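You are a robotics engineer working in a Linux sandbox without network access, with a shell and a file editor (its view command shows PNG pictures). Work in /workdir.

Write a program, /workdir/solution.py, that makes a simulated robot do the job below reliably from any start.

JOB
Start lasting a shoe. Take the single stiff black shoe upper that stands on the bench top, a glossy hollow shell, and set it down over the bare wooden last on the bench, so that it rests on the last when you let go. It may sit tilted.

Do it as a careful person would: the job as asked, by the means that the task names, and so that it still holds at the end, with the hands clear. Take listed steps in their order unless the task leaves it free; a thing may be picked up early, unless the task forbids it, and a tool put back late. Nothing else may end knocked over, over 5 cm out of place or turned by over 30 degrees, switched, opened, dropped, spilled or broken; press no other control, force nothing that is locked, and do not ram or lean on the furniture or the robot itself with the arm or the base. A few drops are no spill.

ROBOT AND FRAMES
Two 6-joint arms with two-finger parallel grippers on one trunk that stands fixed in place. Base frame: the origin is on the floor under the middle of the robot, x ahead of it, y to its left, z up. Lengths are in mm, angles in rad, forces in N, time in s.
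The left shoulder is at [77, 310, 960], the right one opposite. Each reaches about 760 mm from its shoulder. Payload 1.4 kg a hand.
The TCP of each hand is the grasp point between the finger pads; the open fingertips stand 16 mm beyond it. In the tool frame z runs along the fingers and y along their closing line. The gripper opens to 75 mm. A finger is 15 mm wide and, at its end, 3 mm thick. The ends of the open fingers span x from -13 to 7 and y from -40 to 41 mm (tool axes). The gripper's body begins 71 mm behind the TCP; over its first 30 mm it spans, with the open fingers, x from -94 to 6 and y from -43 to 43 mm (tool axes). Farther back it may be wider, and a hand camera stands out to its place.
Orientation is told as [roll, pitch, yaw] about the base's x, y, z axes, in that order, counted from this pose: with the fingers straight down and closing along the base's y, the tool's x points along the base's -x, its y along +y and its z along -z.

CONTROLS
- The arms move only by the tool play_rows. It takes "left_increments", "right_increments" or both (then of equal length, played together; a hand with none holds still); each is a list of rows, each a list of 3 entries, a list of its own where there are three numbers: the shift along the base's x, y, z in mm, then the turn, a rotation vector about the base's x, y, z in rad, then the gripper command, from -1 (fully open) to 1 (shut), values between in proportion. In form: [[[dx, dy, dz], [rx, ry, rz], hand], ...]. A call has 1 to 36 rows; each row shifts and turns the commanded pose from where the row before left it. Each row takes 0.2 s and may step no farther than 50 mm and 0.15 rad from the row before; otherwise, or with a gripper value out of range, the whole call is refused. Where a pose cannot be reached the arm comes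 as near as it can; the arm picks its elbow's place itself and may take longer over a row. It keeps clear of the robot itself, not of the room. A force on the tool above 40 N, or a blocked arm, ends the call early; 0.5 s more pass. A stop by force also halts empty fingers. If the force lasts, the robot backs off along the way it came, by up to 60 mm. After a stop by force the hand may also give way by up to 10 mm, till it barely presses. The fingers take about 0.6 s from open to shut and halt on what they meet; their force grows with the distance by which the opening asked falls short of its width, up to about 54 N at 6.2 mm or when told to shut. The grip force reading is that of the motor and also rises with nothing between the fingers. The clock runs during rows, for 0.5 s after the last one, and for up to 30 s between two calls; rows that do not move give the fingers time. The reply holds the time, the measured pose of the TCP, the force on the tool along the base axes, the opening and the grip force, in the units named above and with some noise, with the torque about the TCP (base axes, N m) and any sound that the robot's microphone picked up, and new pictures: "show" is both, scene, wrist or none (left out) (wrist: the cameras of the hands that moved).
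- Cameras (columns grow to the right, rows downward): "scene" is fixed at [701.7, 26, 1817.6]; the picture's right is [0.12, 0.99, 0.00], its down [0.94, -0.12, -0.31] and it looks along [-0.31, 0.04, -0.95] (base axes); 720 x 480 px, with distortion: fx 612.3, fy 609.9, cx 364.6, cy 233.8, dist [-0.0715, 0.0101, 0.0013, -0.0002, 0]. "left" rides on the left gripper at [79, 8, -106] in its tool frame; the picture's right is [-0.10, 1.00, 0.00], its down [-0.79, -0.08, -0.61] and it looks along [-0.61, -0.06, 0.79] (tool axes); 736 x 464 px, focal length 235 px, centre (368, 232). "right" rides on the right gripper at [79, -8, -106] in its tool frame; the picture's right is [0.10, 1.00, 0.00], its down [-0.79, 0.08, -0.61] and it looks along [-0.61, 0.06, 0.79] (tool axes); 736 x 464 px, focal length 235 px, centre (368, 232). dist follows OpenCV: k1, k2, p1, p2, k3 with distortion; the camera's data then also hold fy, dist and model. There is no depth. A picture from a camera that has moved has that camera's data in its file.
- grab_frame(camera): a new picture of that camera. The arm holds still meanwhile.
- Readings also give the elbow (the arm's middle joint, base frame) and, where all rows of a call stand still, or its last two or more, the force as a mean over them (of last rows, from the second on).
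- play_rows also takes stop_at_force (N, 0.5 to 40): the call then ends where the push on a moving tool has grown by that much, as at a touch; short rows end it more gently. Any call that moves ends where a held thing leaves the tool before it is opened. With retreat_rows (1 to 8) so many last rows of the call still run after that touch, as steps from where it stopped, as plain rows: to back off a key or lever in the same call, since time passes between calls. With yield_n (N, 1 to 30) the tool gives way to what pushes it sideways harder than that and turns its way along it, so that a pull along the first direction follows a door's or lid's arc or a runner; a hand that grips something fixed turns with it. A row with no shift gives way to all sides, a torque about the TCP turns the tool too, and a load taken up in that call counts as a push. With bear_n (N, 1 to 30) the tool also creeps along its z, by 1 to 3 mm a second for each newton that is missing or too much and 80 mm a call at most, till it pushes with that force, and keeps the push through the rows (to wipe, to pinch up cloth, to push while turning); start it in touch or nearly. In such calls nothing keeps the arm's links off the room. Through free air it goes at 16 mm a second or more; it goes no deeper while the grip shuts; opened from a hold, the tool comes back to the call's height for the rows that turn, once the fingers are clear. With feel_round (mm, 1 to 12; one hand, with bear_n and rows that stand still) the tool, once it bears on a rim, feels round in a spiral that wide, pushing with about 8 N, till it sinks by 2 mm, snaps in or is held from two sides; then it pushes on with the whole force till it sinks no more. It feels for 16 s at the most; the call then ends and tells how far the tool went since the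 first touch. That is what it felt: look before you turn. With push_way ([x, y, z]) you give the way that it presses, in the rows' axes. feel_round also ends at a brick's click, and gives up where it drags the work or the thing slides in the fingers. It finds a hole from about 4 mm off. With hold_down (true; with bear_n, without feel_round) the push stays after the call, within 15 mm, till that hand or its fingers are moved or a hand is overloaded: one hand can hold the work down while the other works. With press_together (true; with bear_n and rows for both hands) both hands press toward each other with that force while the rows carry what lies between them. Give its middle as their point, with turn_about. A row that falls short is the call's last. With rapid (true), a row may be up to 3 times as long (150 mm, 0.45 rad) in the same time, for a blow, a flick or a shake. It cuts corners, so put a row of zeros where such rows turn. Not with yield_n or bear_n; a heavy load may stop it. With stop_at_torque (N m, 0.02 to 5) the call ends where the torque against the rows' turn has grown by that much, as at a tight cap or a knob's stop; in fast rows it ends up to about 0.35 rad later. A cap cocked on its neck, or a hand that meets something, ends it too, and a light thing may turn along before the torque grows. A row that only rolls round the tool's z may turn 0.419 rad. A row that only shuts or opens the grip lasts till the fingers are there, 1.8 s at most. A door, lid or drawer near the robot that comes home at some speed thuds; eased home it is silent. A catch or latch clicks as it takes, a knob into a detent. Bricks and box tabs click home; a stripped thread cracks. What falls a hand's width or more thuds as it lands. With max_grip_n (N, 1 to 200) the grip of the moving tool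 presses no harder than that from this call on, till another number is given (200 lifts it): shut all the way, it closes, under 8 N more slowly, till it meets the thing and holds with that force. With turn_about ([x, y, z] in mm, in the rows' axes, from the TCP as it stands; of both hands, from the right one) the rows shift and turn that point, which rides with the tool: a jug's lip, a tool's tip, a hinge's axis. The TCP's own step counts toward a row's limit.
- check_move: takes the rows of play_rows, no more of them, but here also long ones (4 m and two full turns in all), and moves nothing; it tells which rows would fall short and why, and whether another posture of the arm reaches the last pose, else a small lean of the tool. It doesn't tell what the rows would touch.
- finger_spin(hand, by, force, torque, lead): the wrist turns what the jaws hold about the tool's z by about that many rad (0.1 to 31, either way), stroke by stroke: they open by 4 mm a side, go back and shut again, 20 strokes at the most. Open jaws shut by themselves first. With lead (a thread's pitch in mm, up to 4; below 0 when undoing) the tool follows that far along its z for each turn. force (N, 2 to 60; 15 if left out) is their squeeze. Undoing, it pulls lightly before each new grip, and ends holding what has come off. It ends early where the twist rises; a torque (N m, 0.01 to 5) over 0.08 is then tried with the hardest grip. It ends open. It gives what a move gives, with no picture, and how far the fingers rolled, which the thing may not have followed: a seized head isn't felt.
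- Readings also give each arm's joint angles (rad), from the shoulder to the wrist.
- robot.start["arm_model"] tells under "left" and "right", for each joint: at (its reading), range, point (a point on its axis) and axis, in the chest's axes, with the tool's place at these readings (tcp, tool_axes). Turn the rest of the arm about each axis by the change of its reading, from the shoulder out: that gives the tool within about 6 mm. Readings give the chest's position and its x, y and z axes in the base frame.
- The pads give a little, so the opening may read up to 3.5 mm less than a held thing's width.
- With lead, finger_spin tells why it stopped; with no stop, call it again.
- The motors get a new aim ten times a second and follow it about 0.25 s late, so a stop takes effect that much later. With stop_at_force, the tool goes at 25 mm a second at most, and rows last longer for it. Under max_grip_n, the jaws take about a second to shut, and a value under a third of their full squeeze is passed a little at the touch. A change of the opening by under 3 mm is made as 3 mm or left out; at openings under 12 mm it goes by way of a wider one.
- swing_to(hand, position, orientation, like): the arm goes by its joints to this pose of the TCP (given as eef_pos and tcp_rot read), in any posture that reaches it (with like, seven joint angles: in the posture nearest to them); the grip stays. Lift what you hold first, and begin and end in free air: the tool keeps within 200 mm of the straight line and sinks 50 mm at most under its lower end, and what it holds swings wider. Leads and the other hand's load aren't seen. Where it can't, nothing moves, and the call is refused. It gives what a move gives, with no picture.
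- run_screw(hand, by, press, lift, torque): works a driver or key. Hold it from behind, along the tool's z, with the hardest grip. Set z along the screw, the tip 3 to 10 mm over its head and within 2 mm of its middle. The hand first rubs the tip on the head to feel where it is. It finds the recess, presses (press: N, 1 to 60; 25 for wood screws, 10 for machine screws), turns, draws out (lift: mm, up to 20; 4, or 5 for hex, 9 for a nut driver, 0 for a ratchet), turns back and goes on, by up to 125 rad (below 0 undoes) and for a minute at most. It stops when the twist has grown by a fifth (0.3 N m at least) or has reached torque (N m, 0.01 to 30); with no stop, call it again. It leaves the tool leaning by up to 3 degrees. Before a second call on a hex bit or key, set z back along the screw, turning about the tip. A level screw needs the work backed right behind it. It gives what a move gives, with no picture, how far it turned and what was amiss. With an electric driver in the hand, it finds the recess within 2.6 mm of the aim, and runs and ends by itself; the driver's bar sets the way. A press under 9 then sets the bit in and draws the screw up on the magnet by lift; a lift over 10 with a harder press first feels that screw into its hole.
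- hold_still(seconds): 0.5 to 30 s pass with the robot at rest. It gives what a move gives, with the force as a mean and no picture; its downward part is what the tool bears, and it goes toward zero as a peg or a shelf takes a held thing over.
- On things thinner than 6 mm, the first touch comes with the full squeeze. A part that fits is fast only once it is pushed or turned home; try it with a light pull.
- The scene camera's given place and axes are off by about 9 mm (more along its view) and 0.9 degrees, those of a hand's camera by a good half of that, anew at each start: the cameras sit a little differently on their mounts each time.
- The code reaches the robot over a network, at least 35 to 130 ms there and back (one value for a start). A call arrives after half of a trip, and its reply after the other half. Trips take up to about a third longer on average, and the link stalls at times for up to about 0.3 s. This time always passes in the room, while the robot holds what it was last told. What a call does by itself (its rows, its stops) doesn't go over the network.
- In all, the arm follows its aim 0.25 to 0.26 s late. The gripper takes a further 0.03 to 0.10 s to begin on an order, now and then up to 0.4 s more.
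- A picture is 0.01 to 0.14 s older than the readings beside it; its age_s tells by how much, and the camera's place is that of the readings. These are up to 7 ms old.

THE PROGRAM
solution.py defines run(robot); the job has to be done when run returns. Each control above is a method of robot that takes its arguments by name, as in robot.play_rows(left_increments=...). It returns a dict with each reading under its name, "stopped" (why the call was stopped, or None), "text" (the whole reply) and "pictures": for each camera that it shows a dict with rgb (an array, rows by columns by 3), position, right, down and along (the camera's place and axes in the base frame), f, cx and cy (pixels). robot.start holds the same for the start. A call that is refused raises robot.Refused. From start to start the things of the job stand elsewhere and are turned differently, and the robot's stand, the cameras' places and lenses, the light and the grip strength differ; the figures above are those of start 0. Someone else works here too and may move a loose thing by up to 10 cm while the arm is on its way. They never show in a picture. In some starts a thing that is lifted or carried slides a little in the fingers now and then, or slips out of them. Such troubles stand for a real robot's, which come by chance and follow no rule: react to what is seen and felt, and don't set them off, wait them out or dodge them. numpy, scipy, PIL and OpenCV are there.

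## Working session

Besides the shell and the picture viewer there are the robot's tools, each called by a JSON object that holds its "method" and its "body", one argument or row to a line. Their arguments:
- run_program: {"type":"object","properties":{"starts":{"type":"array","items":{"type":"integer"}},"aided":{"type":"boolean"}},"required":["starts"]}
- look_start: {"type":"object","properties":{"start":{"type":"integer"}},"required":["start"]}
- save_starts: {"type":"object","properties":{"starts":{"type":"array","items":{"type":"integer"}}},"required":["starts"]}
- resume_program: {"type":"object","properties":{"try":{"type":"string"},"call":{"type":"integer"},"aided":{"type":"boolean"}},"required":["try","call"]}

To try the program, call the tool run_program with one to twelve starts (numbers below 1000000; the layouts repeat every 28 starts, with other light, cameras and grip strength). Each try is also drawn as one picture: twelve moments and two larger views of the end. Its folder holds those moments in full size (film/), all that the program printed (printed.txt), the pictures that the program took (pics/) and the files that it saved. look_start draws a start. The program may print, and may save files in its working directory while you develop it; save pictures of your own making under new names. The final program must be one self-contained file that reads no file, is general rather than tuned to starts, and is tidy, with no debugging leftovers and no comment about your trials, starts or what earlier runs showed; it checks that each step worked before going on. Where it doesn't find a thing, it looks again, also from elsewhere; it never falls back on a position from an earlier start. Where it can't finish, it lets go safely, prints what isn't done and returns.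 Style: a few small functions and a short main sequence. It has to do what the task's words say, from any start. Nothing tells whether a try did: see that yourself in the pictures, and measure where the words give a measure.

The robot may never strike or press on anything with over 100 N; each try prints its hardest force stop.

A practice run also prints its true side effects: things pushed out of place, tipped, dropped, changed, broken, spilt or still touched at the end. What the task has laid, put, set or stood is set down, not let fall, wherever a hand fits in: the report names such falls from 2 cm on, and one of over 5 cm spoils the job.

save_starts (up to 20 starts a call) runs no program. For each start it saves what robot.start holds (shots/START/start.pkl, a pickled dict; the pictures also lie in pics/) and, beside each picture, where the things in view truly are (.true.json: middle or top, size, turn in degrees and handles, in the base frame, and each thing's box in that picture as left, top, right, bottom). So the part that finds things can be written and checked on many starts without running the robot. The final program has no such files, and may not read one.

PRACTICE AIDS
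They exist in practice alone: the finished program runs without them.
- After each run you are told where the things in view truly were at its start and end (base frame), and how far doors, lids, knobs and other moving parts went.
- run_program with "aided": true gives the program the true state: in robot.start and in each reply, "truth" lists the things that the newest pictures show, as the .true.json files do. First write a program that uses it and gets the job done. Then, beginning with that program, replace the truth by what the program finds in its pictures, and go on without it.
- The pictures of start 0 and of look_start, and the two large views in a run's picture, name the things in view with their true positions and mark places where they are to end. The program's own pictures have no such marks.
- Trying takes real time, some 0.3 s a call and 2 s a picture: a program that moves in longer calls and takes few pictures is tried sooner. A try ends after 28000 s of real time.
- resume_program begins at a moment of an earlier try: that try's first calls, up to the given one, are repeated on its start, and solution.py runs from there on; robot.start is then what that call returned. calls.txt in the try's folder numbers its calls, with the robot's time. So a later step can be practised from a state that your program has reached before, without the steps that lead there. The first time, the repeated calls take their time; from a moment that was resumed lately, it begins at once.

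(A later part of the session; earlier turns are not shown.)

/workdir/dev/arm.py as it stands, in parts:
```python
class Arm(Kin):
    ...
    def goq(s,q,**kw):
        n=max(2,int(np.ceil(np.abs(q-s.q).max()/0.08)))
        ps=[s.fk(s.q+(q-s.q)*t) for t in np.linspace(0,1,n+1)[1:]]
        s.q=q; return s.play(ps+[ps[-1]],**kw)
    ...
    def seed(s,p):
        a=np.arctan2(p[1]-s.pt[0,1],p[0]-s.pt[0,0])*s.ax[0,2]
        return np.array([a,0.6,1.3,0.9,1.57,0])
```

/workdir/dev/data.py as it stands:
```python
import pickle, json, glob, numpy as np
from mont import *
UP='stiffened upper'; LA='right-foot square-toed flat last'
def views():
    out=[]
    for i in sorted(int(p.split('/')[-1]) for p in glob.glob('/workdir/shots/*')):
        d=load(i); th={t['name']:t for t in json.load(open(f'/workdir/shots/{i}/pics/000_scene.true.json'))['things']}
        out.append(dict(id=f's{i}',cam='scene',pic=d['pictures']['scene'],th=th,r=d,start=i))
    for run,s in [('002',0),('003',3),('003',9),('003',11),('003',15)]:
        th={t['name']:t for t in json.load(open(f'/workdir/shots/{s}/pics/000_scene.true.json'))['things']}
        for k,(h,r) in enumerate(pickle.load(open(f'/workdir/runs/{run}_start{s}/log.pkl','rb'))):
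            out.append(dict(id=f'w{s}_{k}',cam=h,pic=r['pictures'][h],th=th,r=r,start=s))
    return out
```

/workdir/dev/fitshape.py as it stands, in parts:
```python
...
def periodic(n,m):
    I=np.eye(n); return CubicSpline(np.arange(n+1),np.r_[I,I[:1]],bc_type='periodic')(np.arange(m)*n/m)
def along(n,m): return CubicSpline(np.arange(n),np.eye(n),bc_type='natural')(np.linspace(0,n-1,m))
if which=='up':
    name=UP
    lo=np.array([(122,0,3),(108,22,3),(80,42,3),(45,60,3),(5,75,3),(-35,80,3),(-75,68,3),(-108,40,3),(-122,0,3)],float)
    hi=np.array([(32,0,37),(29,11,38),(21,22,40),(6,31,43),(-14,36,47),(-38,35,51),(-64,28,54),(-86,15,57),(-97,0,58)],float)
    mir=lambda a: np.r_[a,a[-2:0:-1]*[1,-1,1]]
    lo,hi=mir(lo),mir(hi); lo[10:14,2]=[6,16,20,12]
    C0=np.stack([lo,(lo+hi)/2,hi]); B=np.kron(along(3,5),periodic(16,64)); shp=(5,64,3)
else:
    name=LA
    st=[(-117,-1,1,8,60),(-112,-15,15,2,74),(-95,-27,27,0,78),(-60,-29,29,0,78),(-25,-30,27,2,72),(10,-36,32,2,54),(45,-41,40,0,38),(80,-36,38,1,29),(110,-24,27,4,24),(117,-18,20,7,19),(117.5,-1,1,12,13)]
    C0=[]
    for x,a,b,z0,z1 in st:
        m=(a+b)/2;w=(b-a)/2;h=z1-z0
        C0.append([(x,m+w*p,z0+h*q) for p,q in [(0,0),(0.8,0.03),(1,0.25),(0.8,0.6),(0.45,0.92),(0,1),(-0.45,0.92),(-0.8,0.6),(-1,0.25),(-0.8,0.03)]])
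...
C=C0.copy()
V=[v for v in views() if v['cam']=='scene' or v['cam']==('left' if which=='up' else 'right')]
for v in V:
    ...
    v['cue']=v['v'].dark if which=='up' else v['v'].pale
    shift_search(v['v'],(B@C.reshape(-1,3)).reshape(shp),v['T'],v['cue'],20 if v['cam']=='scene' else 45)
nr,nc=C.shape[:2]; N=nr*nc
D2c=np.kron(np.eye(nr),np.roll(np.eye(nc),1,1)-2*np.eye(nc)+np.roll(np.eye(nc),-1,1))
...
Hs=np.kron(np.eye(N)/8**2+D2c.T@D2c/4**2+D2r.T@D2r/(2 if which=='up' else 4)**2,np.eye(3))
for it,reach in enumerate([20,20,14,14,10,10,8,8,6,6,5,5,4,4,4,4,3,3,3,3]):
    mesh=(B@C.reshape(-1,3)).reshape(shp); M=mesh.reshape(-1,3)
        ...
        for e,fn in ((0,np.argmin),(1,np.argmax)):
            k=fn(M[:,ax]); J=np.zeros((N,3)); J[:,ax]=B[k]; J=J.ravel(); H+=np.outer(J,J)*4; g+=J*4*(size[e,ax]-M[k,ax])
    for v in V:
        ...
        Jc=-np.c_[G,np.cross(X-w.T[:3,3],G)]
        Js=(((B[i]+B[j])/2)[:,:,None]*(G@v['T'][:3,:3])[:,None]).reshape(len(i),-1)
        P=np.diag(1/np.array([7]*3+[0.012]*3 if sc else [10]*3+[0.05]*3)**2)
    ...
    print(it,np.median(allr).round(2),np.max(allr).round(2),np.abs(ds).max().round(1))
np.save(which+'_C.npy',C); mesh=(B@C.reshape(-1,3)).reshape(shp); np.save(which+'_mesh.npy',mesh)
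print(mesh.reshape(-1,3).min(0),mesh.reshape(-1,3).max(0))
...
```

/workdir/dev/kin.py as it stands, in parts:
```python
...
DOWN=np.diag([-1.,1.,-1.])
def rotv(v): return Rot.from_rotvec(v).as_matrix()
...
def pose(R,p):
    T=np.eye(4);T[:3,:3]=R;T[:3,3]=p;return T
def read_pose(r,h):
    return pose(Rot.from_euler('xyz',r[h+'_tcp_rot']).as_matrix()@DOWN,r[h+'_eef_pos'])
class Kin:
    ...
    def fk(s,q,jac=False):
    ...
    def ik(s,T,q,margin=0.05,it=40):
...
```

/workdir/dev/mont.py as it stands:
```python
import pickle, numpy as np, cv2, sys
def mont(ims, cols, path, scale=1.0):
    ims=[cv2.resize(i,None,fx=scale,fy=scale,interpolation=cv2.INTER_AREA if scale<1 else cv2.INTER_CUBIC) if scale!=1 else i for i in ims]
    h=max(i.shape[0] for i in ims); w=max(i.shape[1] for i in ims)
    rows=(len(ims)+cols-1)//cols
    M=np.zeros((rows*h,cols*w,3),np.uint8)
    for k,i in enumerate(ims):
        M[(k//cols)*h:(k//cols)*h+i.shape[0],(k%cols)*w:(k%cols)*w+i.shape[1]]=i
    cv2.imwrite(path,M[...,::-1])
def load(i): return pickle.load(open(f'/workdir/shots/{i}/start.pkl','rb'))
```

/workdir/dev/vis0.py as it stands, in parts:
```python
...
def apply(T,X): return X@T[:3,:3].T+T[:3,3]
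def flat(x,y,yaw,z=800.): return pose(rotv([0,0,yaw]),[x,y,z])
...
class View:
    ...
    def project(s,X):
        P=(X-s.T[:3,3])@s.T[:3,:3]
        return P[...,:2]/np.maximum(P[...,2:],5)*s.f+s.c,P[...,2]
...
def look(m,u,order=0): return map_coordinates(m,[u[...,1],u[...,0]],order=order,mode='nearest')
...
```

View /workdir/dev/a.png

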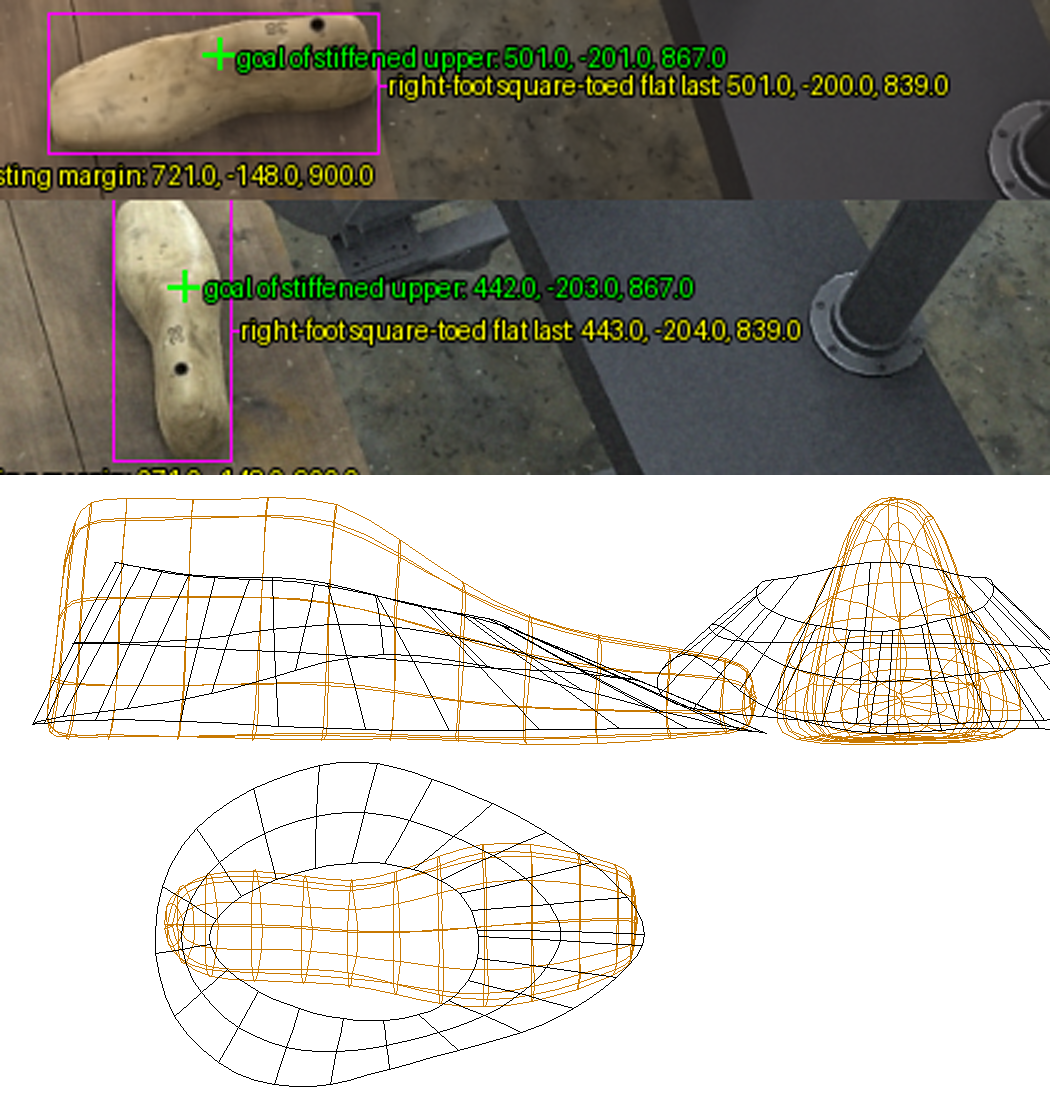

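```bash
cd /workdir/dev; cat > rest.py <<'E'
from vis0 import *
from scipy.optimize import minimize
from scipy.spatial import cKDTree
U=np.load('up_mesh.npy');L=np.load('la_mesh.npy')
def dense(M,a,b):
    M=np.concatenate([M,M[:,:1]],1); i,j=np.meshgrid(np.linspace(0,M.shape[0]-1,a),np.linspace(0,M.shape[1]-1,b),indexing='ij')
    return np.stack([map_coordinates(M[...,k],[i,j],order=1) for k in range(3)],-1)
Ld=dense(L,300,200); N=np.cross(np.gradient(Ld,axis=0),np.gradient(Ld,axis=1)); N/=np.linalg.norm(N,axis=2,keepdims=True)+1e-9
if N[150,100,2]<0: N=-N
tree=cKDTree(Ld.reshape(-1,3)); Lp=Ld.reshape(-1,3); N=N.reshape(-1,3)
def sdf(P):
    d,k=tree.query(P); return d*np.sign(((P-Lp[k])*N[k]).sum(1))
g=np.mgrid[-170:171:2,-110:111:2,-10:131:2].astype(float)
import os
if not os.path.exists('sdf.npy'): np.save('sdf.npy',sdf(g.reshape(3,-1).T).reshape(g.shape[1:]))
S=np.load('sdf.npy')
def sd(P): return map_coordinates(S,((P-[-170,-110,-10])/2).T,order=1,mode='nearest')
Ud=dense(U,16,129); A=np.linalg.norm(np.cross(np.gradient(Ud,axis=0),np.gradient(Ud,axis=1)),axis=2); com=(Ud*A[...,None]).sum((0,1))/A.sum()
Up=Ud.reshape(-1,3)
def TT(p): return pose(Rot.from_euler('xyz',p[3:]/100).as_matrix(),p[:3])
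if __name__=='__main__':
  print('com',com)
  p=np.array([0,5,40,0,10,0.])
  for x in (10,5,0,-5,-10,-14,-18,-22,-26,-30,-35):
    def f(v):
        T=TT(np.r_[x,v[:2],0,v[2],0]); P=apply(T,Up)
        return apply(T,com)[2]+2*(np.minimum(sd(P)-1.5,0)**2).sum()+2*(np.minimum(P[:,2]-0.5,0)**2).sum()
    r=minimize(f,[3,45,10],method='Nelder-Mead',options=dict(initial_simplex=np.array([3,45,10])+np.r_[np.zeros((1,3)),-4*np.eye(3)],xatol=.05)); v=r.x
    T=TT(np.r_[x,v[:2],0,v[2],0]); P=apply(T,Up); c=sd(P)<1.7
    print(x,'y,z,pitch',v[:2].round(1),np.degrees(v[2]/100).round(1),'centre',apply(T,np.array([0,0,29.])).round(0),'low',P[:,2].min().round(1),'contacts',Up[c].round(0).astype(int).tolist()[:6])
E
python3 rest.py
```

```text
com [-15.79306181   2.95597834  24.51374638]
10 y,z,pitch [ 5.7 42. ] 13.0 centre [17.  6. 70.] low 15.2 contacts [[-122, -3, 4], [-122, -9, 4], [-121, -3, 7], [-121, -9, 7], [105, 10, 6]]
5 y,z,pitch [ 5.9 39.2] 10.0 centre [10.  6. 68.] low 18.6 contacts [[111, 10, 4], [-117, -4, 14], [-117, -9, 15], [-115, -4, 18], [-115, -8, 18]]
0 y,z,pitch [ 5.2 35.3] 6.7 centre [ 3.  5. 64.] low 21.6 contacts [[116, 11, 1], [114, 14, 2], [111, 17, 2], [114, 4, 3], [113, 7, 3], [111, 10, 4]]
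-5 y,z,pitch [ 8.8 30.3] 3.2 centre [-3.  9. 59.] low 23.9 contacts [[120, 5, 1], [118, 8, 1], [114, -21, 2], [116, -18, 2], [118, -16, 1], [120, -13, 1]]
-10 y,z,pitch [ 7.  17.5] -9.7 centre [-15.   7.  46.] low 0.4 contacts [[-88, 7, 56], [-90, 5, 57], [-92, 3, 57], [-93, 1, 57], [-95, -8, 58], [-92, -16, 57]]
-14 y,z,pitch [ 7.  13.2] -7.7 centre [-18.   7.  42.] low 0.5 contacts [[39, -3, 35], [38, -1, 35], [38, 1, 35], [37, -22, 36], [38, -20, 35], [38, -18, 35]]
-18 y,z,pitch [22.3 26.9] -0.3 centre [-18.  22.  56.] low 28.1 contacts [[111, -24, 3], [114, -21, 2], [116, -18, 2], [118, -16, 1], [120, -13, 1], [121, -10, 1]]
-22 y,z,pitch [ 5.5 18.2] -10.0 centre [-27.   5.  47.] low 0.5 contacts [[39, -3, 35], [38, -1, 35], [39, -17, 35], [39, -15, 35], [39, -13, 35], [39, -11, 35]]
-26 y,z,pitch [ 5.9 21. ] -11.3 centre [-32.   6.  49.] low 0.5 contacts [[39, -17, 35], [39, -15, 35], [39, -13, 35], [39, -11, 35], [39, -9, 35], [39, -8, 35]]
-30 y,z,pitch [ 4.5 23.8] -12.7 centre [-36.   5.  52.] low 0.5 contacts [[39, -15, 35], [39, -13, 35], [39, -11, 35], [39, -9, 35], [39, -8, 35], [39, -6, 35]]
-35 y,z,pitch [ 4.5 26.9] -14.2 centre [-42.   5.  55.] low 0.4 contacts [[39, -15, 35], [39, -13, 35], [39, -11, 35], [39, -9, 35], [39, -8, 35], [39, -6, 35]]
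```

```bash
cd /workdir/dev; cat > reach.py <<'E'
from vis0 import *
from data import *
from scipy.interpolate import CubicSpline
C=np.load('up_C.npy')
cs=[CubicSpline(np.arange(17),np.r_[c,c[:1]],bc_type='periodic') for c in (C[0],C[2])]
unit=lambda v: v/np.linalg.norm(v,axis=-1,keepdims=True)
def grasp(s,lean,flip,depth=9):
    top=cs[1](s); t=unit(cs[1](s,1)); d=cs[0](s)-top
    n=unit(np.cross(d,0.7*cs[1](s,1)+0.3*cs[0](s,1))); d=unit(np.cross(t,n)); 
    z=rotv(n*lean)@d; y=n*flip
    return pose(np.c_[np.cross(y,z),y,z],top+d*(depth+8*np.cos(lean))-z*8)
LIM=np.array([[-2.58309,3.01942],[-1.53589,2.05949],[0.03491,3.05433],[-1.53589,1.53589],[0.03491,3.10669],[-2.05949,2.05949]])
def aik(T,side):
    R=T[...,:3,:3]; W=T[...,:3,3]-R@np.array([44.,0,166.3])-[60,300*side,960]
    a=np.arctan2(W[...,1],W[...,0]); e1=np.stack([np.cos(a),np.sin(a),0*a],-1); e2=np.stack([-np.sin(a),np.cos(a),0*a],-1)
    z=R[...,2]; yaw=np.arcsin(np.clip((z*e2).sum(-1),-1,1)); dip=np.arctan2(-z[...,2],(z*e1).sum(-1))
    up=e1*np.sin(dip)[...,None]+np.array([0,0,1.])*np.cos(dip)[...,None]
    roll=np.arctan2((R[...,1]*up).sum(-1),-(R[...,0]*up).sum(-1))
    r=np.hypot(W[...,0],W[...,1])-20-73.9*np.cos(dip); h=W[...,2]+73.9*np.sin(dip)
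    D=np.hypot(r,h); l1,l2=264,np.hypot(245,60)
    c=(l1*l1+l2*l2-D*D)/(2*l1*l2)
    q3=np.pi-np.arccos(np.clip(c,-1,1))+np.arctan2(60,245)
    q2=np.arctan2(r,h)-np.arccos(np.clip((l1*l1+D*D-l2*l2)/(2*l1*D),-1,1))
    q=np.stack([-side*a,q2,q3,dip+np.pi/2-q2-q3,np.pi/2+side*yaw,-side*roll],-1)
    m=np.minimum(q-LIM[:,0],LIM[:,1]-q).min(-1)
    return q,np.minimum(m,(l1+l2-D)/150)
def tr(x,y,z): return pose(np.eye(3),[x,y,z])
SEAT=pose(rotv([0,np.radians(9),0]),[4,5.5,39])
if __name__=='__main__':
    d=load(0)
    for h,sd in (('left',1),('right',-1)):
        k=Kin(d,h); q=np.array([0.3,0.5,1.2,0.7,1.0,0.6]); print(aik(k.fk(q),sd))
    P=[(s,l,f) for s in np.arange(2,14.1,0.5) for l in np.radians(np.arange(-60,61,15)) for f in (1,-1)]
    G=np.array([grasp(*p) for p in P]); P=np.array(P)
    def margin(T,sd,lift):
        g=T@G
        return np.min([aik(x,sd)[1] for x in (g,g@tr(0,0,-70),tr(0,0,lift)@g)],0)
    for i in range(20):
        th={t['name']:t for t in json.load(open(f'/workdir/shots/{i}/pics/000_scene.true.json'))['things']}
        Tu,Tl=[flat(*th[n]['centre'][:2],np.radians(th[n]['yaw'])) for n in (UP,LA)]
        out=f"{i:2d} {th[UP]['centre'][:2]} {th[UP]['yaw']:5.0f} {th[LA]['centre'][:2]} {th[LA]['yaw']:5.0f} "
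        for sd in (1,-1):
            a=margin(Tu,sd,50); b=margin(Tl@SEAT,sd,70); m=np.minimum(a,b)
            for sel in ((np.abs(P[:,1])<0.6)&(np.abs(np.abs(P[:,0]-8)-3.5)<=1.5),P[:,0]>0):
                k=np.argmax(np.where(sel,m,-9)); out+=f"| {m[k]:5.2f} s{P[k,0]:4.1f} l{np.degrees(P[k,1]):3.0f} f{P[k,2]:2.0f} "
        print(out)
E
python3 reach.py
```

```text
(array([0.30028365, 0.49981662, 1.20041426, 0.69979077, 1.00009478,
       0.60007908]), np.float64(0.38889677742297635))
(array([0.30016368, 0.49964595, 1.20107033, 0.69917269, 1.00036767,
       0.6003164 ]), np.float64(0.38941808682342943))
 0 [503.0, 181.0]   149 [458.0, -217.0]   107 |  0.28 s12.0 l-30 f 1 |  0.50 s12.5 l-45 f 1 |  0.30 s13.0 l-30 f 1 |  0.32 s 8.0 l 60 f-1 
 1 [547.0, 130.0]    58 [563.0, -179.0]  -112 | -0.66 s 3.0 l-30 f-1 | -0.52 s 2.5 l-45 f 1 | -0.45 s 6.0 l-30 f-1 | -0.28 s 6.5 l-45 f-1 
 2 [502.0, 130.0]    -7 [455.0, -223.0]   108 | -0.40 s10.5 l  0 f-1 | -0.40 s10.5 l  0 f-1 | -0.64 s12.5 l 30 f 1 | -0.20 s 2.5 l-60 f-1 
 3 [530.0, 177.0]   114 [546.0, -48.0]  -178 |  0.02 s 6.0 l 30 f-1 |  0.51 s10.5 l-60 f 1 |  0.08 s13.0 l-15 f 1 |  0.31 s 8.0 l 60 f-1 
 4 [491.0, 91.0]    12 [493.0, -157.0]    35 |  0.20 s12.5 l  0 f-1 |  0.53 s 8.5 l 60 f-1 |  0.38 s 3.0 l-30 f 1 |  0.85 s 3.5 l-60 f 1 
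 5 [458.0, 269.0]  -176 [460.0, -139.0]    73 |  0.54 s11.5 l-30 f 1 |  0.62 s 7.0 l 60 f-1 | -0.05 s11.5 l-15 f-1 |  0.06 s14.0 l-60 f 1 
 6 [522.0, 44.0]   106 [482.0, -233.0]   -79 | -0.90 s12.0 l 30 f 1 | -0.74 s13.5 l 30 f-1 | -0.75 s13.0 l 30 f-1 | -0.28 s13.5 l 45 f 1 
 7 [557.0, 26.0]    97 [528.0, -277.0]   138 | -0.35 s 5.5 l 30 f 1 |  0.00 s11.5 l-60 f 1 |  0.54 s13.0 l  0 f 1 |  0.74 s 8.0 l 60 f-1 
 8 [514.0, 211.0]   126 [508.0, -149.0]  -131 | -0.10 s 5.0 l 30 f-1 | -0.09 s 4.5 l 45 f-1 | -0.23 s12.0 l-30 f 1 | -0.23 s12.0 l-30 f 1 
 9 [552.0, 44.0]  -107 [546.0, -302.0]    42 | -1.08 s13.0 l 30 f-1 | -1.06 s 8.0 l 15 f 1 | -0.49 s11.0 l-15 f-1 | -0.49 s11.0 l-15 f-1 
10 [499.0, 238.0]  -120 [471.0, -174.0]   129 |  0.17 s 4.0 l 30 f-1 |  0.54 s 4.5 l 45 f-1 | -0.22 s 6.0 l 30 f 1 |  0.12 s11.5 l-60 f 1 
11 [500.0, 160.0]    13 [526.0, -158.0]  -142 | -0.15 s 4.0 l-30 f 1 | -0.15 s 4.0 l-30 f 1 | -0.09 s 3.0 l  0 f-1 |  0.16 s 8.0 l-60 f 1 
12 [553.0, 145.0]    77 [518.0, -128.0]   103 |  0.53 s12.0 l-30 f 1 |  0.56 s12.5 l-45 f 1 |  0.22 s12.5 l 30 f 1 |  0.64 s 9.5 l 60 f-1 
13 [499.0, 121.0]  -131 [501.0, -200.0]    -4 | -0.74 s10.0 l 15 f-1 | -0.47 s 5.0 l-60 f-1 | -0.55 s 3.0 l  0 f 1 | -0.55 s 3.0 l  0 f 1 
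14 [548.0, 146.0]    -5 [578.0, -142.0]   129 | -0.41 s10.0 l  0 f-1 | -0.41 s10.0 l  0 f-1 | -0.78 s13.0 l 30 f 1 | -0.55 s12.0 l 45 f 1 
15 [452.0, 156.0]   121 [443.0, -204.0]   -97 | -0.52 s 5.0 l  0 f-1 | -0.33 s 8.0 l-30 f-1 | -0.43 s10.5 l-15 f-1 | -0.29 s 9.5 l  0 f-1 
16 [560.0, 295.0]    96 [482.0, -158.0]  -150 | -0.57 s 6.0 l 30 f 1 | -0.38 s 6.5 l 30 f-1 | -0.48 s10.5 l 15 f 1 | -0.48 s10.5 l 15 f 1 
17 [465.0, 171.0]   -16 [447.0, -105.0]   -22 |  0.41 s13.0 l 30 f-1 |  0.59 s11.0 l 45 f-1 |  0.49 s 5.5 l-30 f 1 |  0.64 s 6.5 l-45 f 1 
18 [456.0, 55.0]   124 [469.0, -208.0]    24 |  0.16 s13.0 l-30 f 1 |  0.33 s 8.0 l 60 f-1 |  0.61 s10.5 l 30 f-1 |  0.63 s10.5 l 45 f-1 
19 [514.0, 255.0]  -170 [470.0, -165.0]  -101 |  0.07 s 3.0 l  0 f-1 |  0.12 s 2.0 l 30 f-1 | -0.28 s11.0 l-30 f-1 | -0.17 s11.0 l-60 f 1 
```

```bash
cd /workdir/dev; python3 - <<'E'
s=open('fitshape.py').read()
a=s.index("if which=='up':"); b=s.index("V=[v for v")
s=s[:a]+'''if which=='up':
    name=UP; C0=np.load('up_C.npy')[[0,-1]]
    build=lambda C: np.einsum('ab,jk,bkc->ajc',np.array([[1,0],[0,1.]]),periodic(16,64),C)
else:
    name=LA
    C0=np.array([(-117,6,0,1,0,0,8,66),(-114,6,0,13,5,0,2,74),(-98,2,0,28,17,0,0,78),(-62,0,0,32,19,0,0,78),(-25,0,-1,31,18,0,0,76),(10,0,-1,37,21,0,0,56),(45,0,0,46,20,0,0,38),(80,0,0,42,14,0,0,30),(108,0,2,30,8,0,2,25),(117,0,3,20,3,0,6,20),(118,0,3,1,0,0,12,13)],float)
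    def build(C):
        x,lean,y,w,taper,skew,z0,z1=(along(11,31)@C).T[...,None]
        a=np.arange(24)*np.pi/12; c=np.sign(np.cos(a))*np.abs(np.cos(a))**0.7; t=0.5+0.5*np.sign(np.sin(a))*np.abs(np.sin(a))**0.7
        return np.stack([x+lean*t,y+skew*t+(w-taper*t)*c,z0+(z1-z0)*t],-1)
C=C0.copy(); shp=build(C).shape
A=np.stack([build(e.reshape(C.shape)).reshape(-1,3) for e in np.eye(C.size)],-1)
'''+s[b:]
s=s.replace("(B@C.reshape(-1,3)).reshape(shp)","build(C)")
a=s.index("nr,nc=C.shape"); b=s.index("for it,reach")
s=s[:a]+"Hs=np.eye(C.size)/(2 if which=='up' else 3)**2\nif which=='la':\n    Hs[0::8,0::8]*=4; Hs[1::8,1::8]*=4\n"+s[b:]
s=s.replace("J=np.zeros((N,3)); J[:,ax]=B[k]; J=J.ravel();","J=A[k,ax];")
s=s.replace("Js=(((B[i]+B[j])/2)[:,:,None]*(G@v['T'][:3,:3])[:,None]).reshape(len(i),-1)","Js=np.einsum('nc,ncp->np',G@v['T'][:3,:3],(A[i]+A[j])/2)")
s=s.replace("which+'_C.npy'","which+'_C2.npy'").replace("which+'_mesh.npy'","which+'_mesh2.npy'")
s+="\nprint(np.round(C).astype(int).tolist())\n"
open('fitshape2.py','w').write(s)
E
python3 fitshape2.py up | sed -n '20,21p;$p'; python3 fitshape2.py la | sed -n '20,21p;$p'
cat > ex2.py <<'E'
import pickle
def run(robot):
    log=[]
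    L=Arm(robot,'left'); Rr=Arm(robot,'right')
    def to(A,p,e):
        T=pose(Rot.from_euler('xyz',e).as_matrix()@DOWN,p); q=A.ik(T,A.seed(T[:3,3])); print(q)
        if q is not None: A.goq(q)
    to(Rr,[470,-130,990],[0,-0.6,0.3])
    to(L,[400,170,1090],[0,-1.0,-0.9])
    for g in (-1,0,1):
        L.grip=Rr.grip=g
        r=robot.play_rows(left_increments=[[[0,0,0],[0,0,0],g]]*5,right_increments=[[[0,0,0],[0,0,0],g]]*5,show='both'); log.append(r); print(r['left_grip_width'],r['left_grasp_force'])
    Rr.grip=-1
    for a in (1.57,-1.57):
        q=Rr.q.copy(); q[5]=a; Rr.goq(q); r=robot.grab_frame(camera='left'); log.append(r); print(r.keys())
        r=robot.grab_frame(camera='scene'); log.append(r)
    pickle.dump(log,open('log.pkl','wb'))
E
cat kin.py arm.py ex2.py > ../solution.py
```

```text
19 0.3 0.75 0.0
[-122.38899576  -81.07789861    0.54234628] [122.19317861  81.29728159  57.55096824]
[[[122, -4, 1], [108, 20, 2], [82, 41, 2], [46, 61, 2], [6, 76, 1], [-29, 81, 2], [-73, 68, 5], [-109, 39, 5], [-122, -3, 4], [-113, -46, 6], [-81, -75, 10], [-44, -81, 19], [-8, -73, 27], [41, -60, 20], [78, -47, 10], [109, -26, 3]], [[39, -3, 35], [34, 10, 38], [24, 20, 40], [7, 28, 43], [-13, 31, 48], [-35, 29, 52], [-61, 22, 53], [-85, 10, 56], [-95, -6, 58], [-86, -22, 56], [-64, -37, 52], [-35, -46, 51], [-8, -48, 46], [15, -43, 42], [32, -31, 37], [39, -16, 35]]]
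19 0.4 2.0 3.4
[-116.99765981  -41.14203745   -4.63393832] [117.51269211  41.28063428  81.63042024]
[[-117, 7, -5, 0, 0, 0, 8, 64], [-114, 8, 1, 15, 6, 0, -1, 77], [-98, 2, 1, 32, 19, -1, -2, 82], [-63, 0, 0, 35, 20, -1, -3, 81], [-22, 3, -4, 34, 20, 0, -3, 79], [10, 0, -3, 40, 17, 0, -4, 60], [44, -1, 0, 45, 11, 1, -5, 43], [81, 1, 2, 39, 8, 0, -2, 33], [108, 1, 3, 30, 6, 0, -1, 27], [116, 0, 3, 19, 6, 1, 5, 21], [118, 0, 4, 1, 0, 0, 12, 13]]
```

{"method": "run_program", "body": {
  "starts": [0],
  "aided": true
}}

```text
start 0: the program ran to its end; ended at 26 s after 12 calls; force stops 0; side effects: none; picture: runs/006_start0/film.png
truly, at the start (base frame, mm): stiffened upper middle [503.0, 181.0, 829.0], turned 149.0 degrees; right-foot square-toed flat last middle [458.0, -217.0, 839.0], turned 107.0 degrees
truly, at the end (base frame, mm): stiffened upper middle [503.0, 181.0, 829.0], turned 149.0 degrees; right-foot square-toed flat last middle [458.0, -217.0, 839.0], turned 107.0 degrees; lasting margin middle [721.0, -198.0, 900.0], its own corners [[790.0, -170.0, 887.0], [672.0, -169.0, 914.0], [672.0, -222.0, 914.0], [790.0, -238.0, 887.0]], 44% lying open; lasting margin middle [721.0, -52.0, 901.0], its own corners [[790.0, -13.0, 887.0], [672.0, -28.0, 915.0], [672.0, -81.0, 916.0], [790.0, -81.0, 887.0]], 49% lying open; shoe on its last middle [790.0, -200.0, 853.0], turned 180.0 degrees; shoe on its last middle [790.0, -51.0, 853.0], turned -180.0 degrees; pincer handle middle [780.0, -335.0, 809.0], turned to 10.0 degrees (shut 0.0, open 42.0); pincers middle [778.0, -356.0, 809.0], turned 9.0 degrees; shoe on its last middle [790.0, 99.0, 853.0], turned -180.0 degrees
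truly, parts that move: pincer handle turns from 0 (shut) to 42 (open) degrees: 10 at the start, 10 to 10 on the way, 10 at the end
[0.40679974 0.27801337 1.5358461  0.72979451 1.63073834 0.08806844]
[ 0.14462818 -0.20056688  1.82357572  0.67031694  0.95603316 -0.47047257]
75.1 0.0
38.1 0.1
0.0 41.4
dict_keys(['stopped', 'text', 'taken', 'truth', 'pictures'])
dict_keys(['stopped', 'text', 'taken', 'truth', 'pictures'])
```

```bash
cd /workdir/dev; cat > grip.py <<'E'
from vis0 import *
from data import *
from itertools import product
def box(x,y,z): return np.array(list(product(x,y,z)),float)
def parts(w):
    out=[]
    for s in (1,-1):
        f=np.r_[box((-7,7),(0,3),(16,)),box((-22,8),(0,10),(-20,)),box((-55,-8),(0,38),(-60,)),box((-70,-18),(0,38),(-80,))]
        out.append(f*[1,s,1]+[0,s*w/2,0])
    out+=[box((-94,6),(-50,50),(-71,-101)),box((-80,-8),(-36,36),(-101,-200)),box((62,108),(-35,35),(-95,-140)),box((-20,80),(-8,8),(-125,-145))]
    return out
L=pickle.load(open('../runs/006_start0/log.pkl','rb'))
ims=[]
for k,cam in ((0,'left'),(2,'left'),(2,'right'),(3,'left'),(5,'left'),(6,'scene')):
    r=L[k]; v=View(r['pictures'][cam]); im=(255*(v.rgb/255.)**0.6).astype(np.uint8)
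    if k<3:
      for h in ('left','right'):
        for P in parts(r[h+'_grip_width']):
            u,z=v.project(apply(read_pose(r,h),P))
            if z.min()>5: cv2.polylines(im,[cv2.convexHull(u.astype(np.int32))],True,(0,255,0))
    ims.append(im)
mont(ims,2,'a.png',1.1)
E
python3 grip.py
```

```text
(no output)
```

View /workdir/dev/a.png

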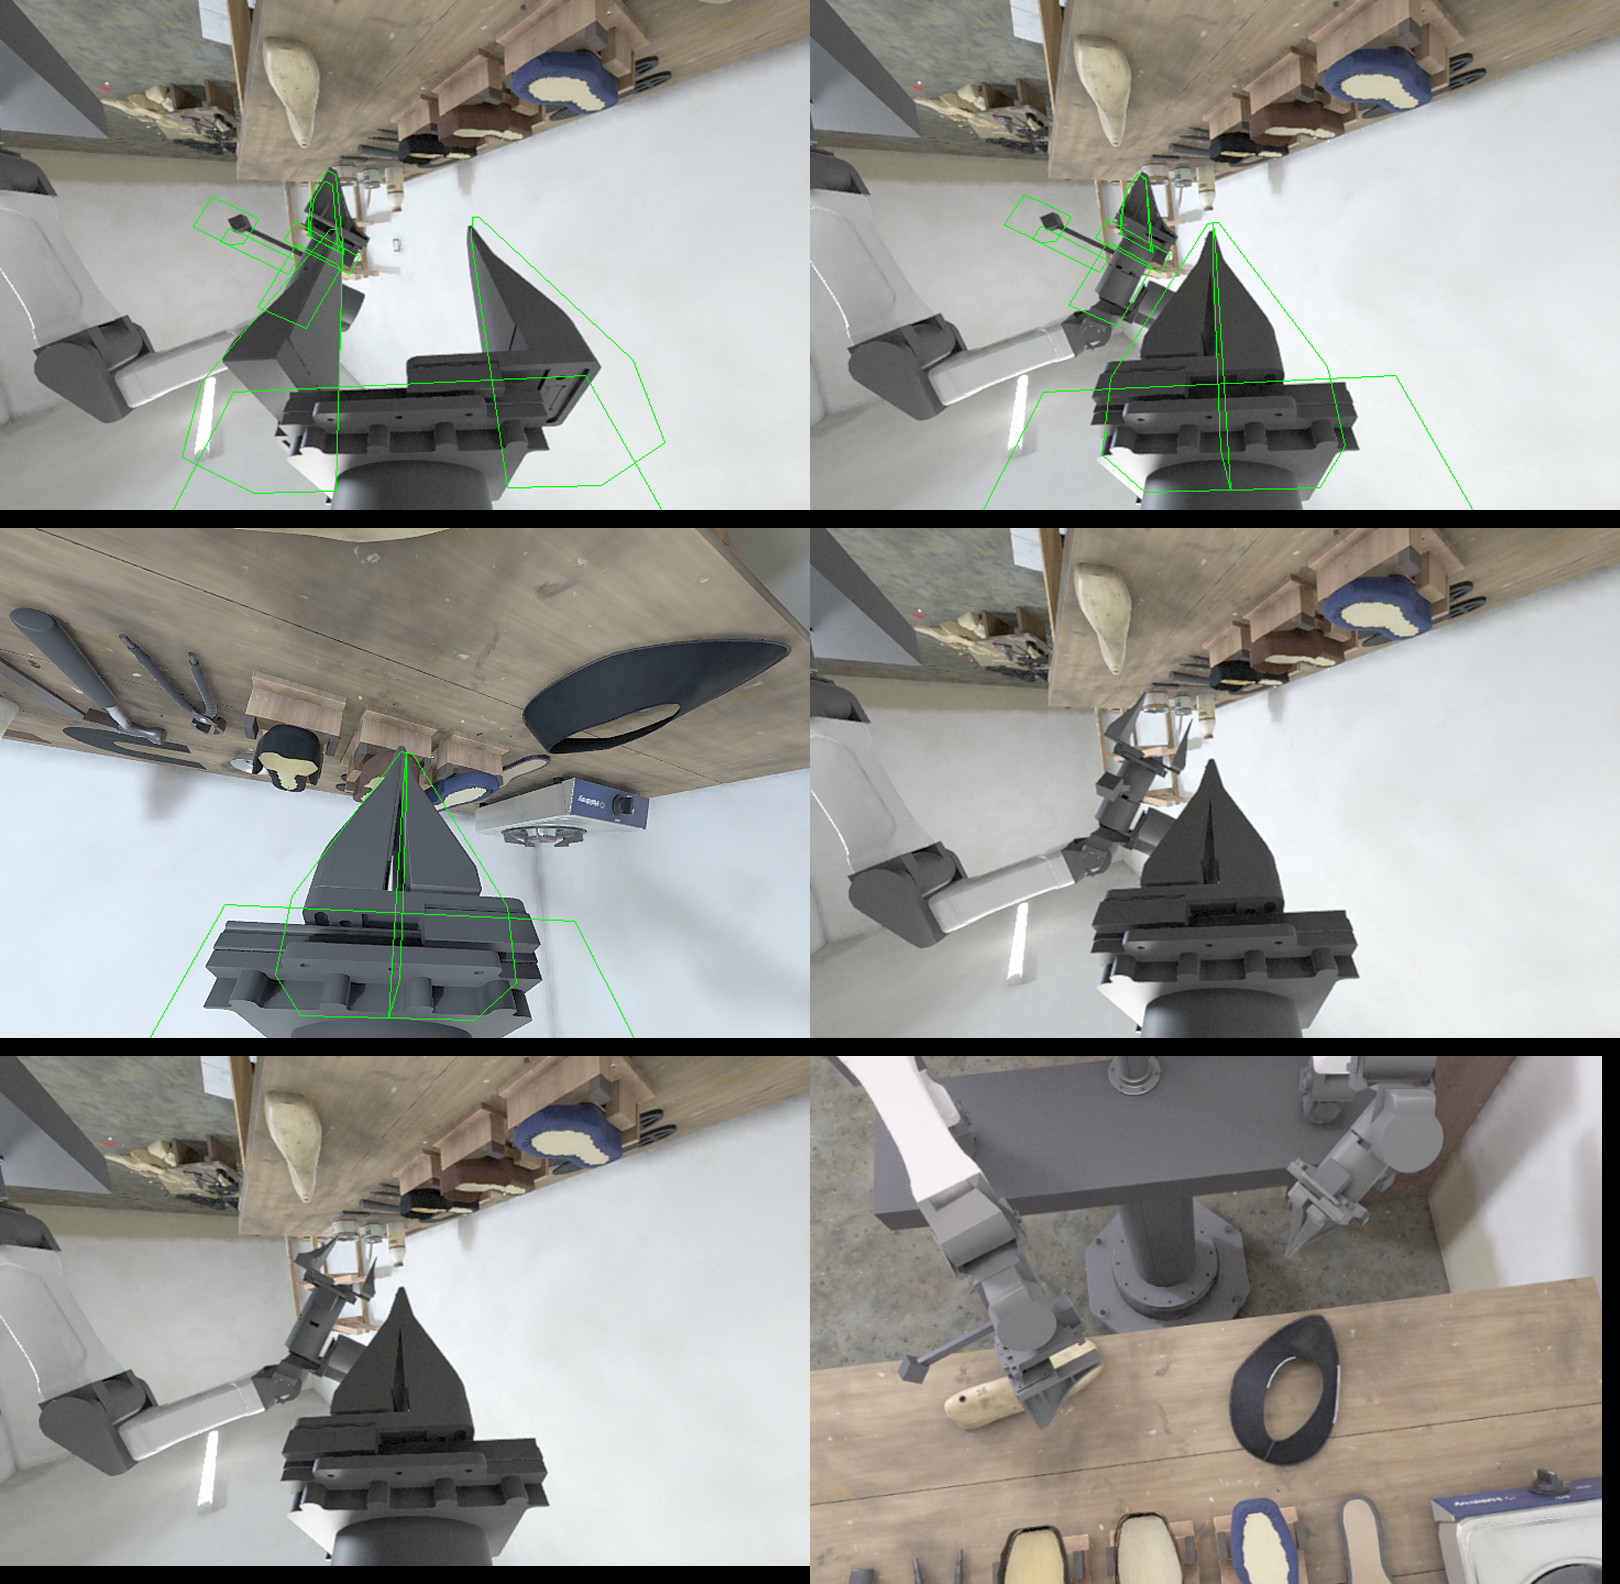

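```bash
cd /workdir/dev; sed -i 's/H+=np.outer(J,J)\*4; g+=J\*4\*/H+=np.outer(J,J)*60; g+=J*60*/' fitshape2.py; python3 fitshape2.py la | sed -n '20,21p;$p'
cat > gcheck.py <<'E'
from reach import *
from rest import dense,sd
U=dense(np.load('up_mesh2.npy'),40,400).reshape(-1,3)
def finger(P,w):
    """distance-like clearance of points (tool frame) from the two fingers, swept back along z"""
    z=np.minimum(P[:,2],16); lo=np.interp(z,[-71,-20,16],[-66,-20,-7]); hi=np.interp(z,[-71,-20,16],[-15,6,7]); th=np.interp(z,[-71,-55,-10,16],[28,27,8,3])
    y=np.abs(P[:,1])-w/2
    return np.linalg.norm(np.maximum(np.c_[np.maximum(lo-P[:,0],P[:,0]-hi),np.maximum(-y,y-th),P[:,2]-16],0),axis=1).min()
FP=np.array([(x,y,z) for z,xs,t in ((16,(-7,7),3),(-10,(-16,6),8),(-55,(-52,-8),27)) for x in xs for y in (0,t)],float)
for s in np.arange(2.5,13.6,0.5):
    out=f'{s:4.1f} '
    for l in (-50,-35,-20,0,20,35,50):
        G=grasp(s,np.radians(l),1); P=apply(np.linalg.inv(G),U)
        m=(np.abs(P[:,0])<8)&(P[:,2]<16)&(P[:,2]>-30)&(np.abs(P[:,1])<15)
        c=min(finger(apply(np.linalg.inv(grasp(s,np.radians(l),f)@tr(0,0,-b)),U),36) for b in (0,15,30) for f in (1,-1))
        F=np.r_[FP+[0,18,0],FP*[1,-1,1]-[0,18,0]]
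        out+=f'|{np.ptp(P[m,1]):4.1f} {c:2.0f} {apply(G,F)[:,2].min():2.0f} {sd(apply(SEAT@G,F)).min():2.0f}'
    print(out)
E
python3 gcheck.py
cat > strip.py <<'E'
from vis0 import *
from data import *
ims=[]
for v in views()[:20]:
    w=View(v['pic']); g=np.mgrid[300:800:4,-500:500:4,800:801].reshape(3,125,250).transpose(1,2,0).astype(float)
    u,z=w.project(g); l=np.stack([look(cv2.GaussianBlur(w.l[...,k],(0,0),1.5),u) for k in range(3)],-1)
    y=l[...,1]-.62*l[...,0]-.38*l[...,2]
    bare=(np.abs(y)<0.02)&(np.abs(l[...,0]-l[...,2])<0.15)&(l[...,0]>-0.7)
    im=np.stack([look(w.rgb[...,k],u) for k in range(3)],-1); im[~bare]=im[~bare]//2+np.array([0,0,120],np.uint8)
    ims.append(im)
mont(ims,4,'a.png',1.7)
E
python3 strip.py
```

```text
19 0.39 2.0 7.7
[-116.99264961  -40.60813146   -5.89698024] [117.01156367  40.94613629  80.07965413]
[[-117, 7, 2, 0, 0, 2, 4, 63], [-115, 10, 2, 15, 8, 0, 3, 77], [-98, 3, 1, 31, 18, -1, -2, 80], [-63, -1, 0, 34, 19, -1, -4, 80], [-22, 4, -4, 34, 18, -1, -3, 76], [10, -1, -3, 40, 17, 0, -4, 59], [44, -1, 0, 44, 9, 1, -6, 41], [81, 1, 2, 39, 8, 0, -3, 32], [107, 1, 3, 30, 5, 1, -2, 26], [116, 0, 3, 19, 7, 1, 4, 20], [117, 0, 5, 1, 0, 0, 11, 10]]
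 2.5 | 1.6  0  9 -2| 1.0  0  9  4| 1.1  0  9  8| 1.3  0  9  8| 1.8  0  8  5| 5.9  0  0  2|10.2  0 -12 -15
 3.0 | 2.6  0 11  5| 0.9  0 11  9| 1.0  0 11  9| 1.1  0 10  7| 1.0  0 10  5| 2.5  0 -1 -4| 5.9  0 -14 -16
 3.5 | 4.3  0 14 11| 1.3  0 13 10| 0.9  0 14 10| 1.1  0 12  8| 1.1  0 12  7| 1.7  0 -2 -6| 3.7  0 -15 -17
 4.0 | 5.4  0 16 11| 2.3  0 16 11| 1.1  0 16 11| 1.1  0 15 10| 1.2  0 14 10| 1.8  0  0 -4| 3.7  0 -13 -18
 4.5 | 5.3  0 19 11| 2.7  0 18 12| 1.4  0 18 12| 1.5  2 17 12| 1.7  0 17 12| 2.2  0  7  2| 4.9  0 -7 -11
 5.0 | 3.8  0 20 11| 2.2  0 19 11| 1.3  0 19 11| 0.9  0 19 11| 1.1  0 18 11| 2.3  0 17 11| 5.1  0  3 -0
 5.5 | 1.9  0 20  7| 0.8  0 19  7| 0.5  0 19  8| 0.4  0 20  9| 0.7  5 19 10| 1.8  0 19 11| 4.1  0 10  8
 6.0 | 2.6  0 21  4| 0.5  0 20  5| 0.5  0 19  6| 0.6  0 20  7| 0.8  6 19  8| 1.6  0 19  9| 3.7  0 10 10
 6.5 |10.9  0 22  5| 1.4  0 21  7| 0.9  0 21  8| 1.4  0 21  7| 2.0  7 20  6| 3.1  0 20  6| 5.4  0 10  6
 7.0 |15.5  0 23  4|14.9  0 22  3| 1.4  0 22  2| 2.3  0 23  1| 4.0  2 22  1| 6.3  0 22  3|10.2  0 14  3
 7.5 |15.1  0 25  0|14.8  0 24 -2| 6.0  0 24 -2| 2.5  0 24 -1| 5.7  0 23  1|10.6  0 24 -1|14.9  0 20 -1
 8.0 |14.3  0 26 -0|14.2  0 25 -1| 8.3  0 24 -1| 2.2  4 26  1| 8.2  0 24 -1|14.0  0 25 -2|14.1  0 25 -0
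 8.5 |14.9  0 25 -1|10.4  0 24 -0| 5.9  0 24  1| 2.2  1 25 -1| 7.6  0 24 -2|14.9  0 24 -1|15.0  0 25  1
 9.0 |11.0  0 24  3| 6.5  0 22  4| 3.9  2 22  1| 2.1  0 23  0| 1.6  0 22  1|15.6  0 22  3|15.6  0 23  4
 9.5 | 6.4  0 22  7| 3.7  0 20  6| 2.4  5 20  6| 1.6  0 21  7| 1.1  0 20  8| 1.3  0 21  5|12.5  0 20  2
10.0 | 4.8  0 20  9| 2.3  0 19  9| 1.3  4 19  9| 0.8  0 20  7| 0.7  0 19  5| 0.7  0 19  3| 2.4  0 13  3
10.5 | 4.6  0 20  8| 2.3  0 19  8| 1.1  3 18  7| 0.5  0 19  6| 0.4  0 18  7| 0.4  0 19  7| 1.2  0 10  7
11.0 | 5.6  0 19  9| 2.8  0 18  8| 1.5  0 18  7| 0.6  0 18  8| 0.5  0 18  8| 1.2  0 18  8| 2.6  0 14 -2
11.5 | 6.1  0 18  9| 2.7  0 17  8| 1.5  0 16  8| 0.9  0 16  9| 0.7  0 17  9| 1.4  0 17  6| 3.3  0 17  5
12.0 | 5.5  0 16  9| 2.2  0 14  8| 1.0  0 14  8| 0.8  0 14  9| 0.7  0 15  9| 1.3  0 15  9| 3.5  0 15  5
12.5 | 6.2  0 13  7| 3.0  0 12  8| 1.2  0 11  8| 1.0  0 11  8| 0.8  0 13  8| 1.6  0 12  4| 4.0  0 13  3
13.0 | 7.3  0 11  5| 4.4  0 10  6| 1.7  0  9  6| 1.9  0  9  7| 1.5  0 10  3| 1.9  0 10 -2| 4.4  0 10  6
13.5 | 7.4  0  9  3| 7.1  0  8  4| 2.5  0  7  5| 2.5  0  8  4| 2.3  0  9 -7| 2.0  0  8  1| 4.7  0  8  8
```

View /workdir/dev/a.png

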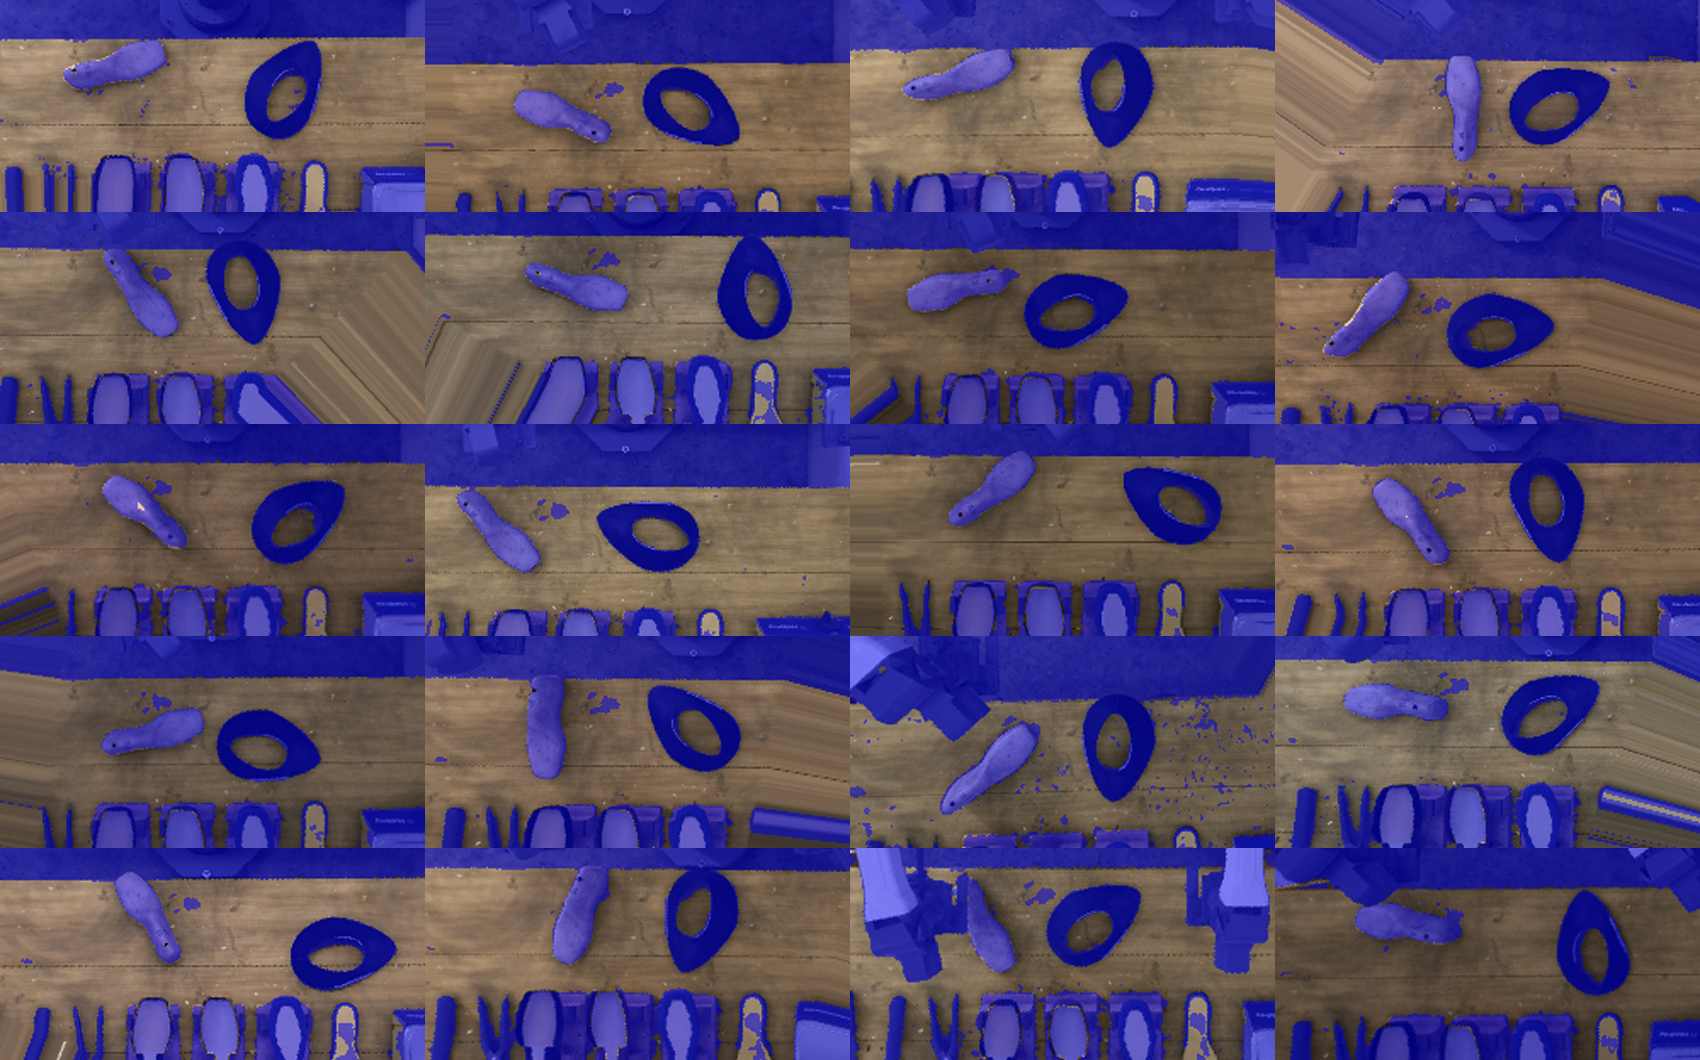

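```bash
cd /workdir/dev; cat > ex2.py <<'E'
import pickle
def run(robot):
    log=[]
    L=Arm(robot,'left'); Rr=Arm(robot,'right')
    def to(A,p,e):
        T=pose(Rot.from_euler('xyz',e).as_matrix()@DOWN,p); q=A.ik(T,A.seed(T[:3,3])); print(q)
        if q is not None: A.goq(q)
    to(Rr,[470,-130,1060],[0,-0.8,0.3])
    to(L,[400,-10,1190],[0,-1.45,-1.0])
    for a in (-1.9,-1.2,-0.6,0,0.6,1.2,1.57):
        q=Rr.q.copy(); q[5]=a; Rr.goq(q)
        r=robot.play_rows(left_increments=[[[0,0,0],[0,0,0],1]]*4,right_increments=[[[0,0,0],[0,0,0],-1]]*4,show='wrist'); log.append(r); L.grip=1
    pickle.dump(log,open('log.pkl','wb'))
E
cat kin.py arm.py ex2.py > ../solution.py
```

```text
(no output)
```

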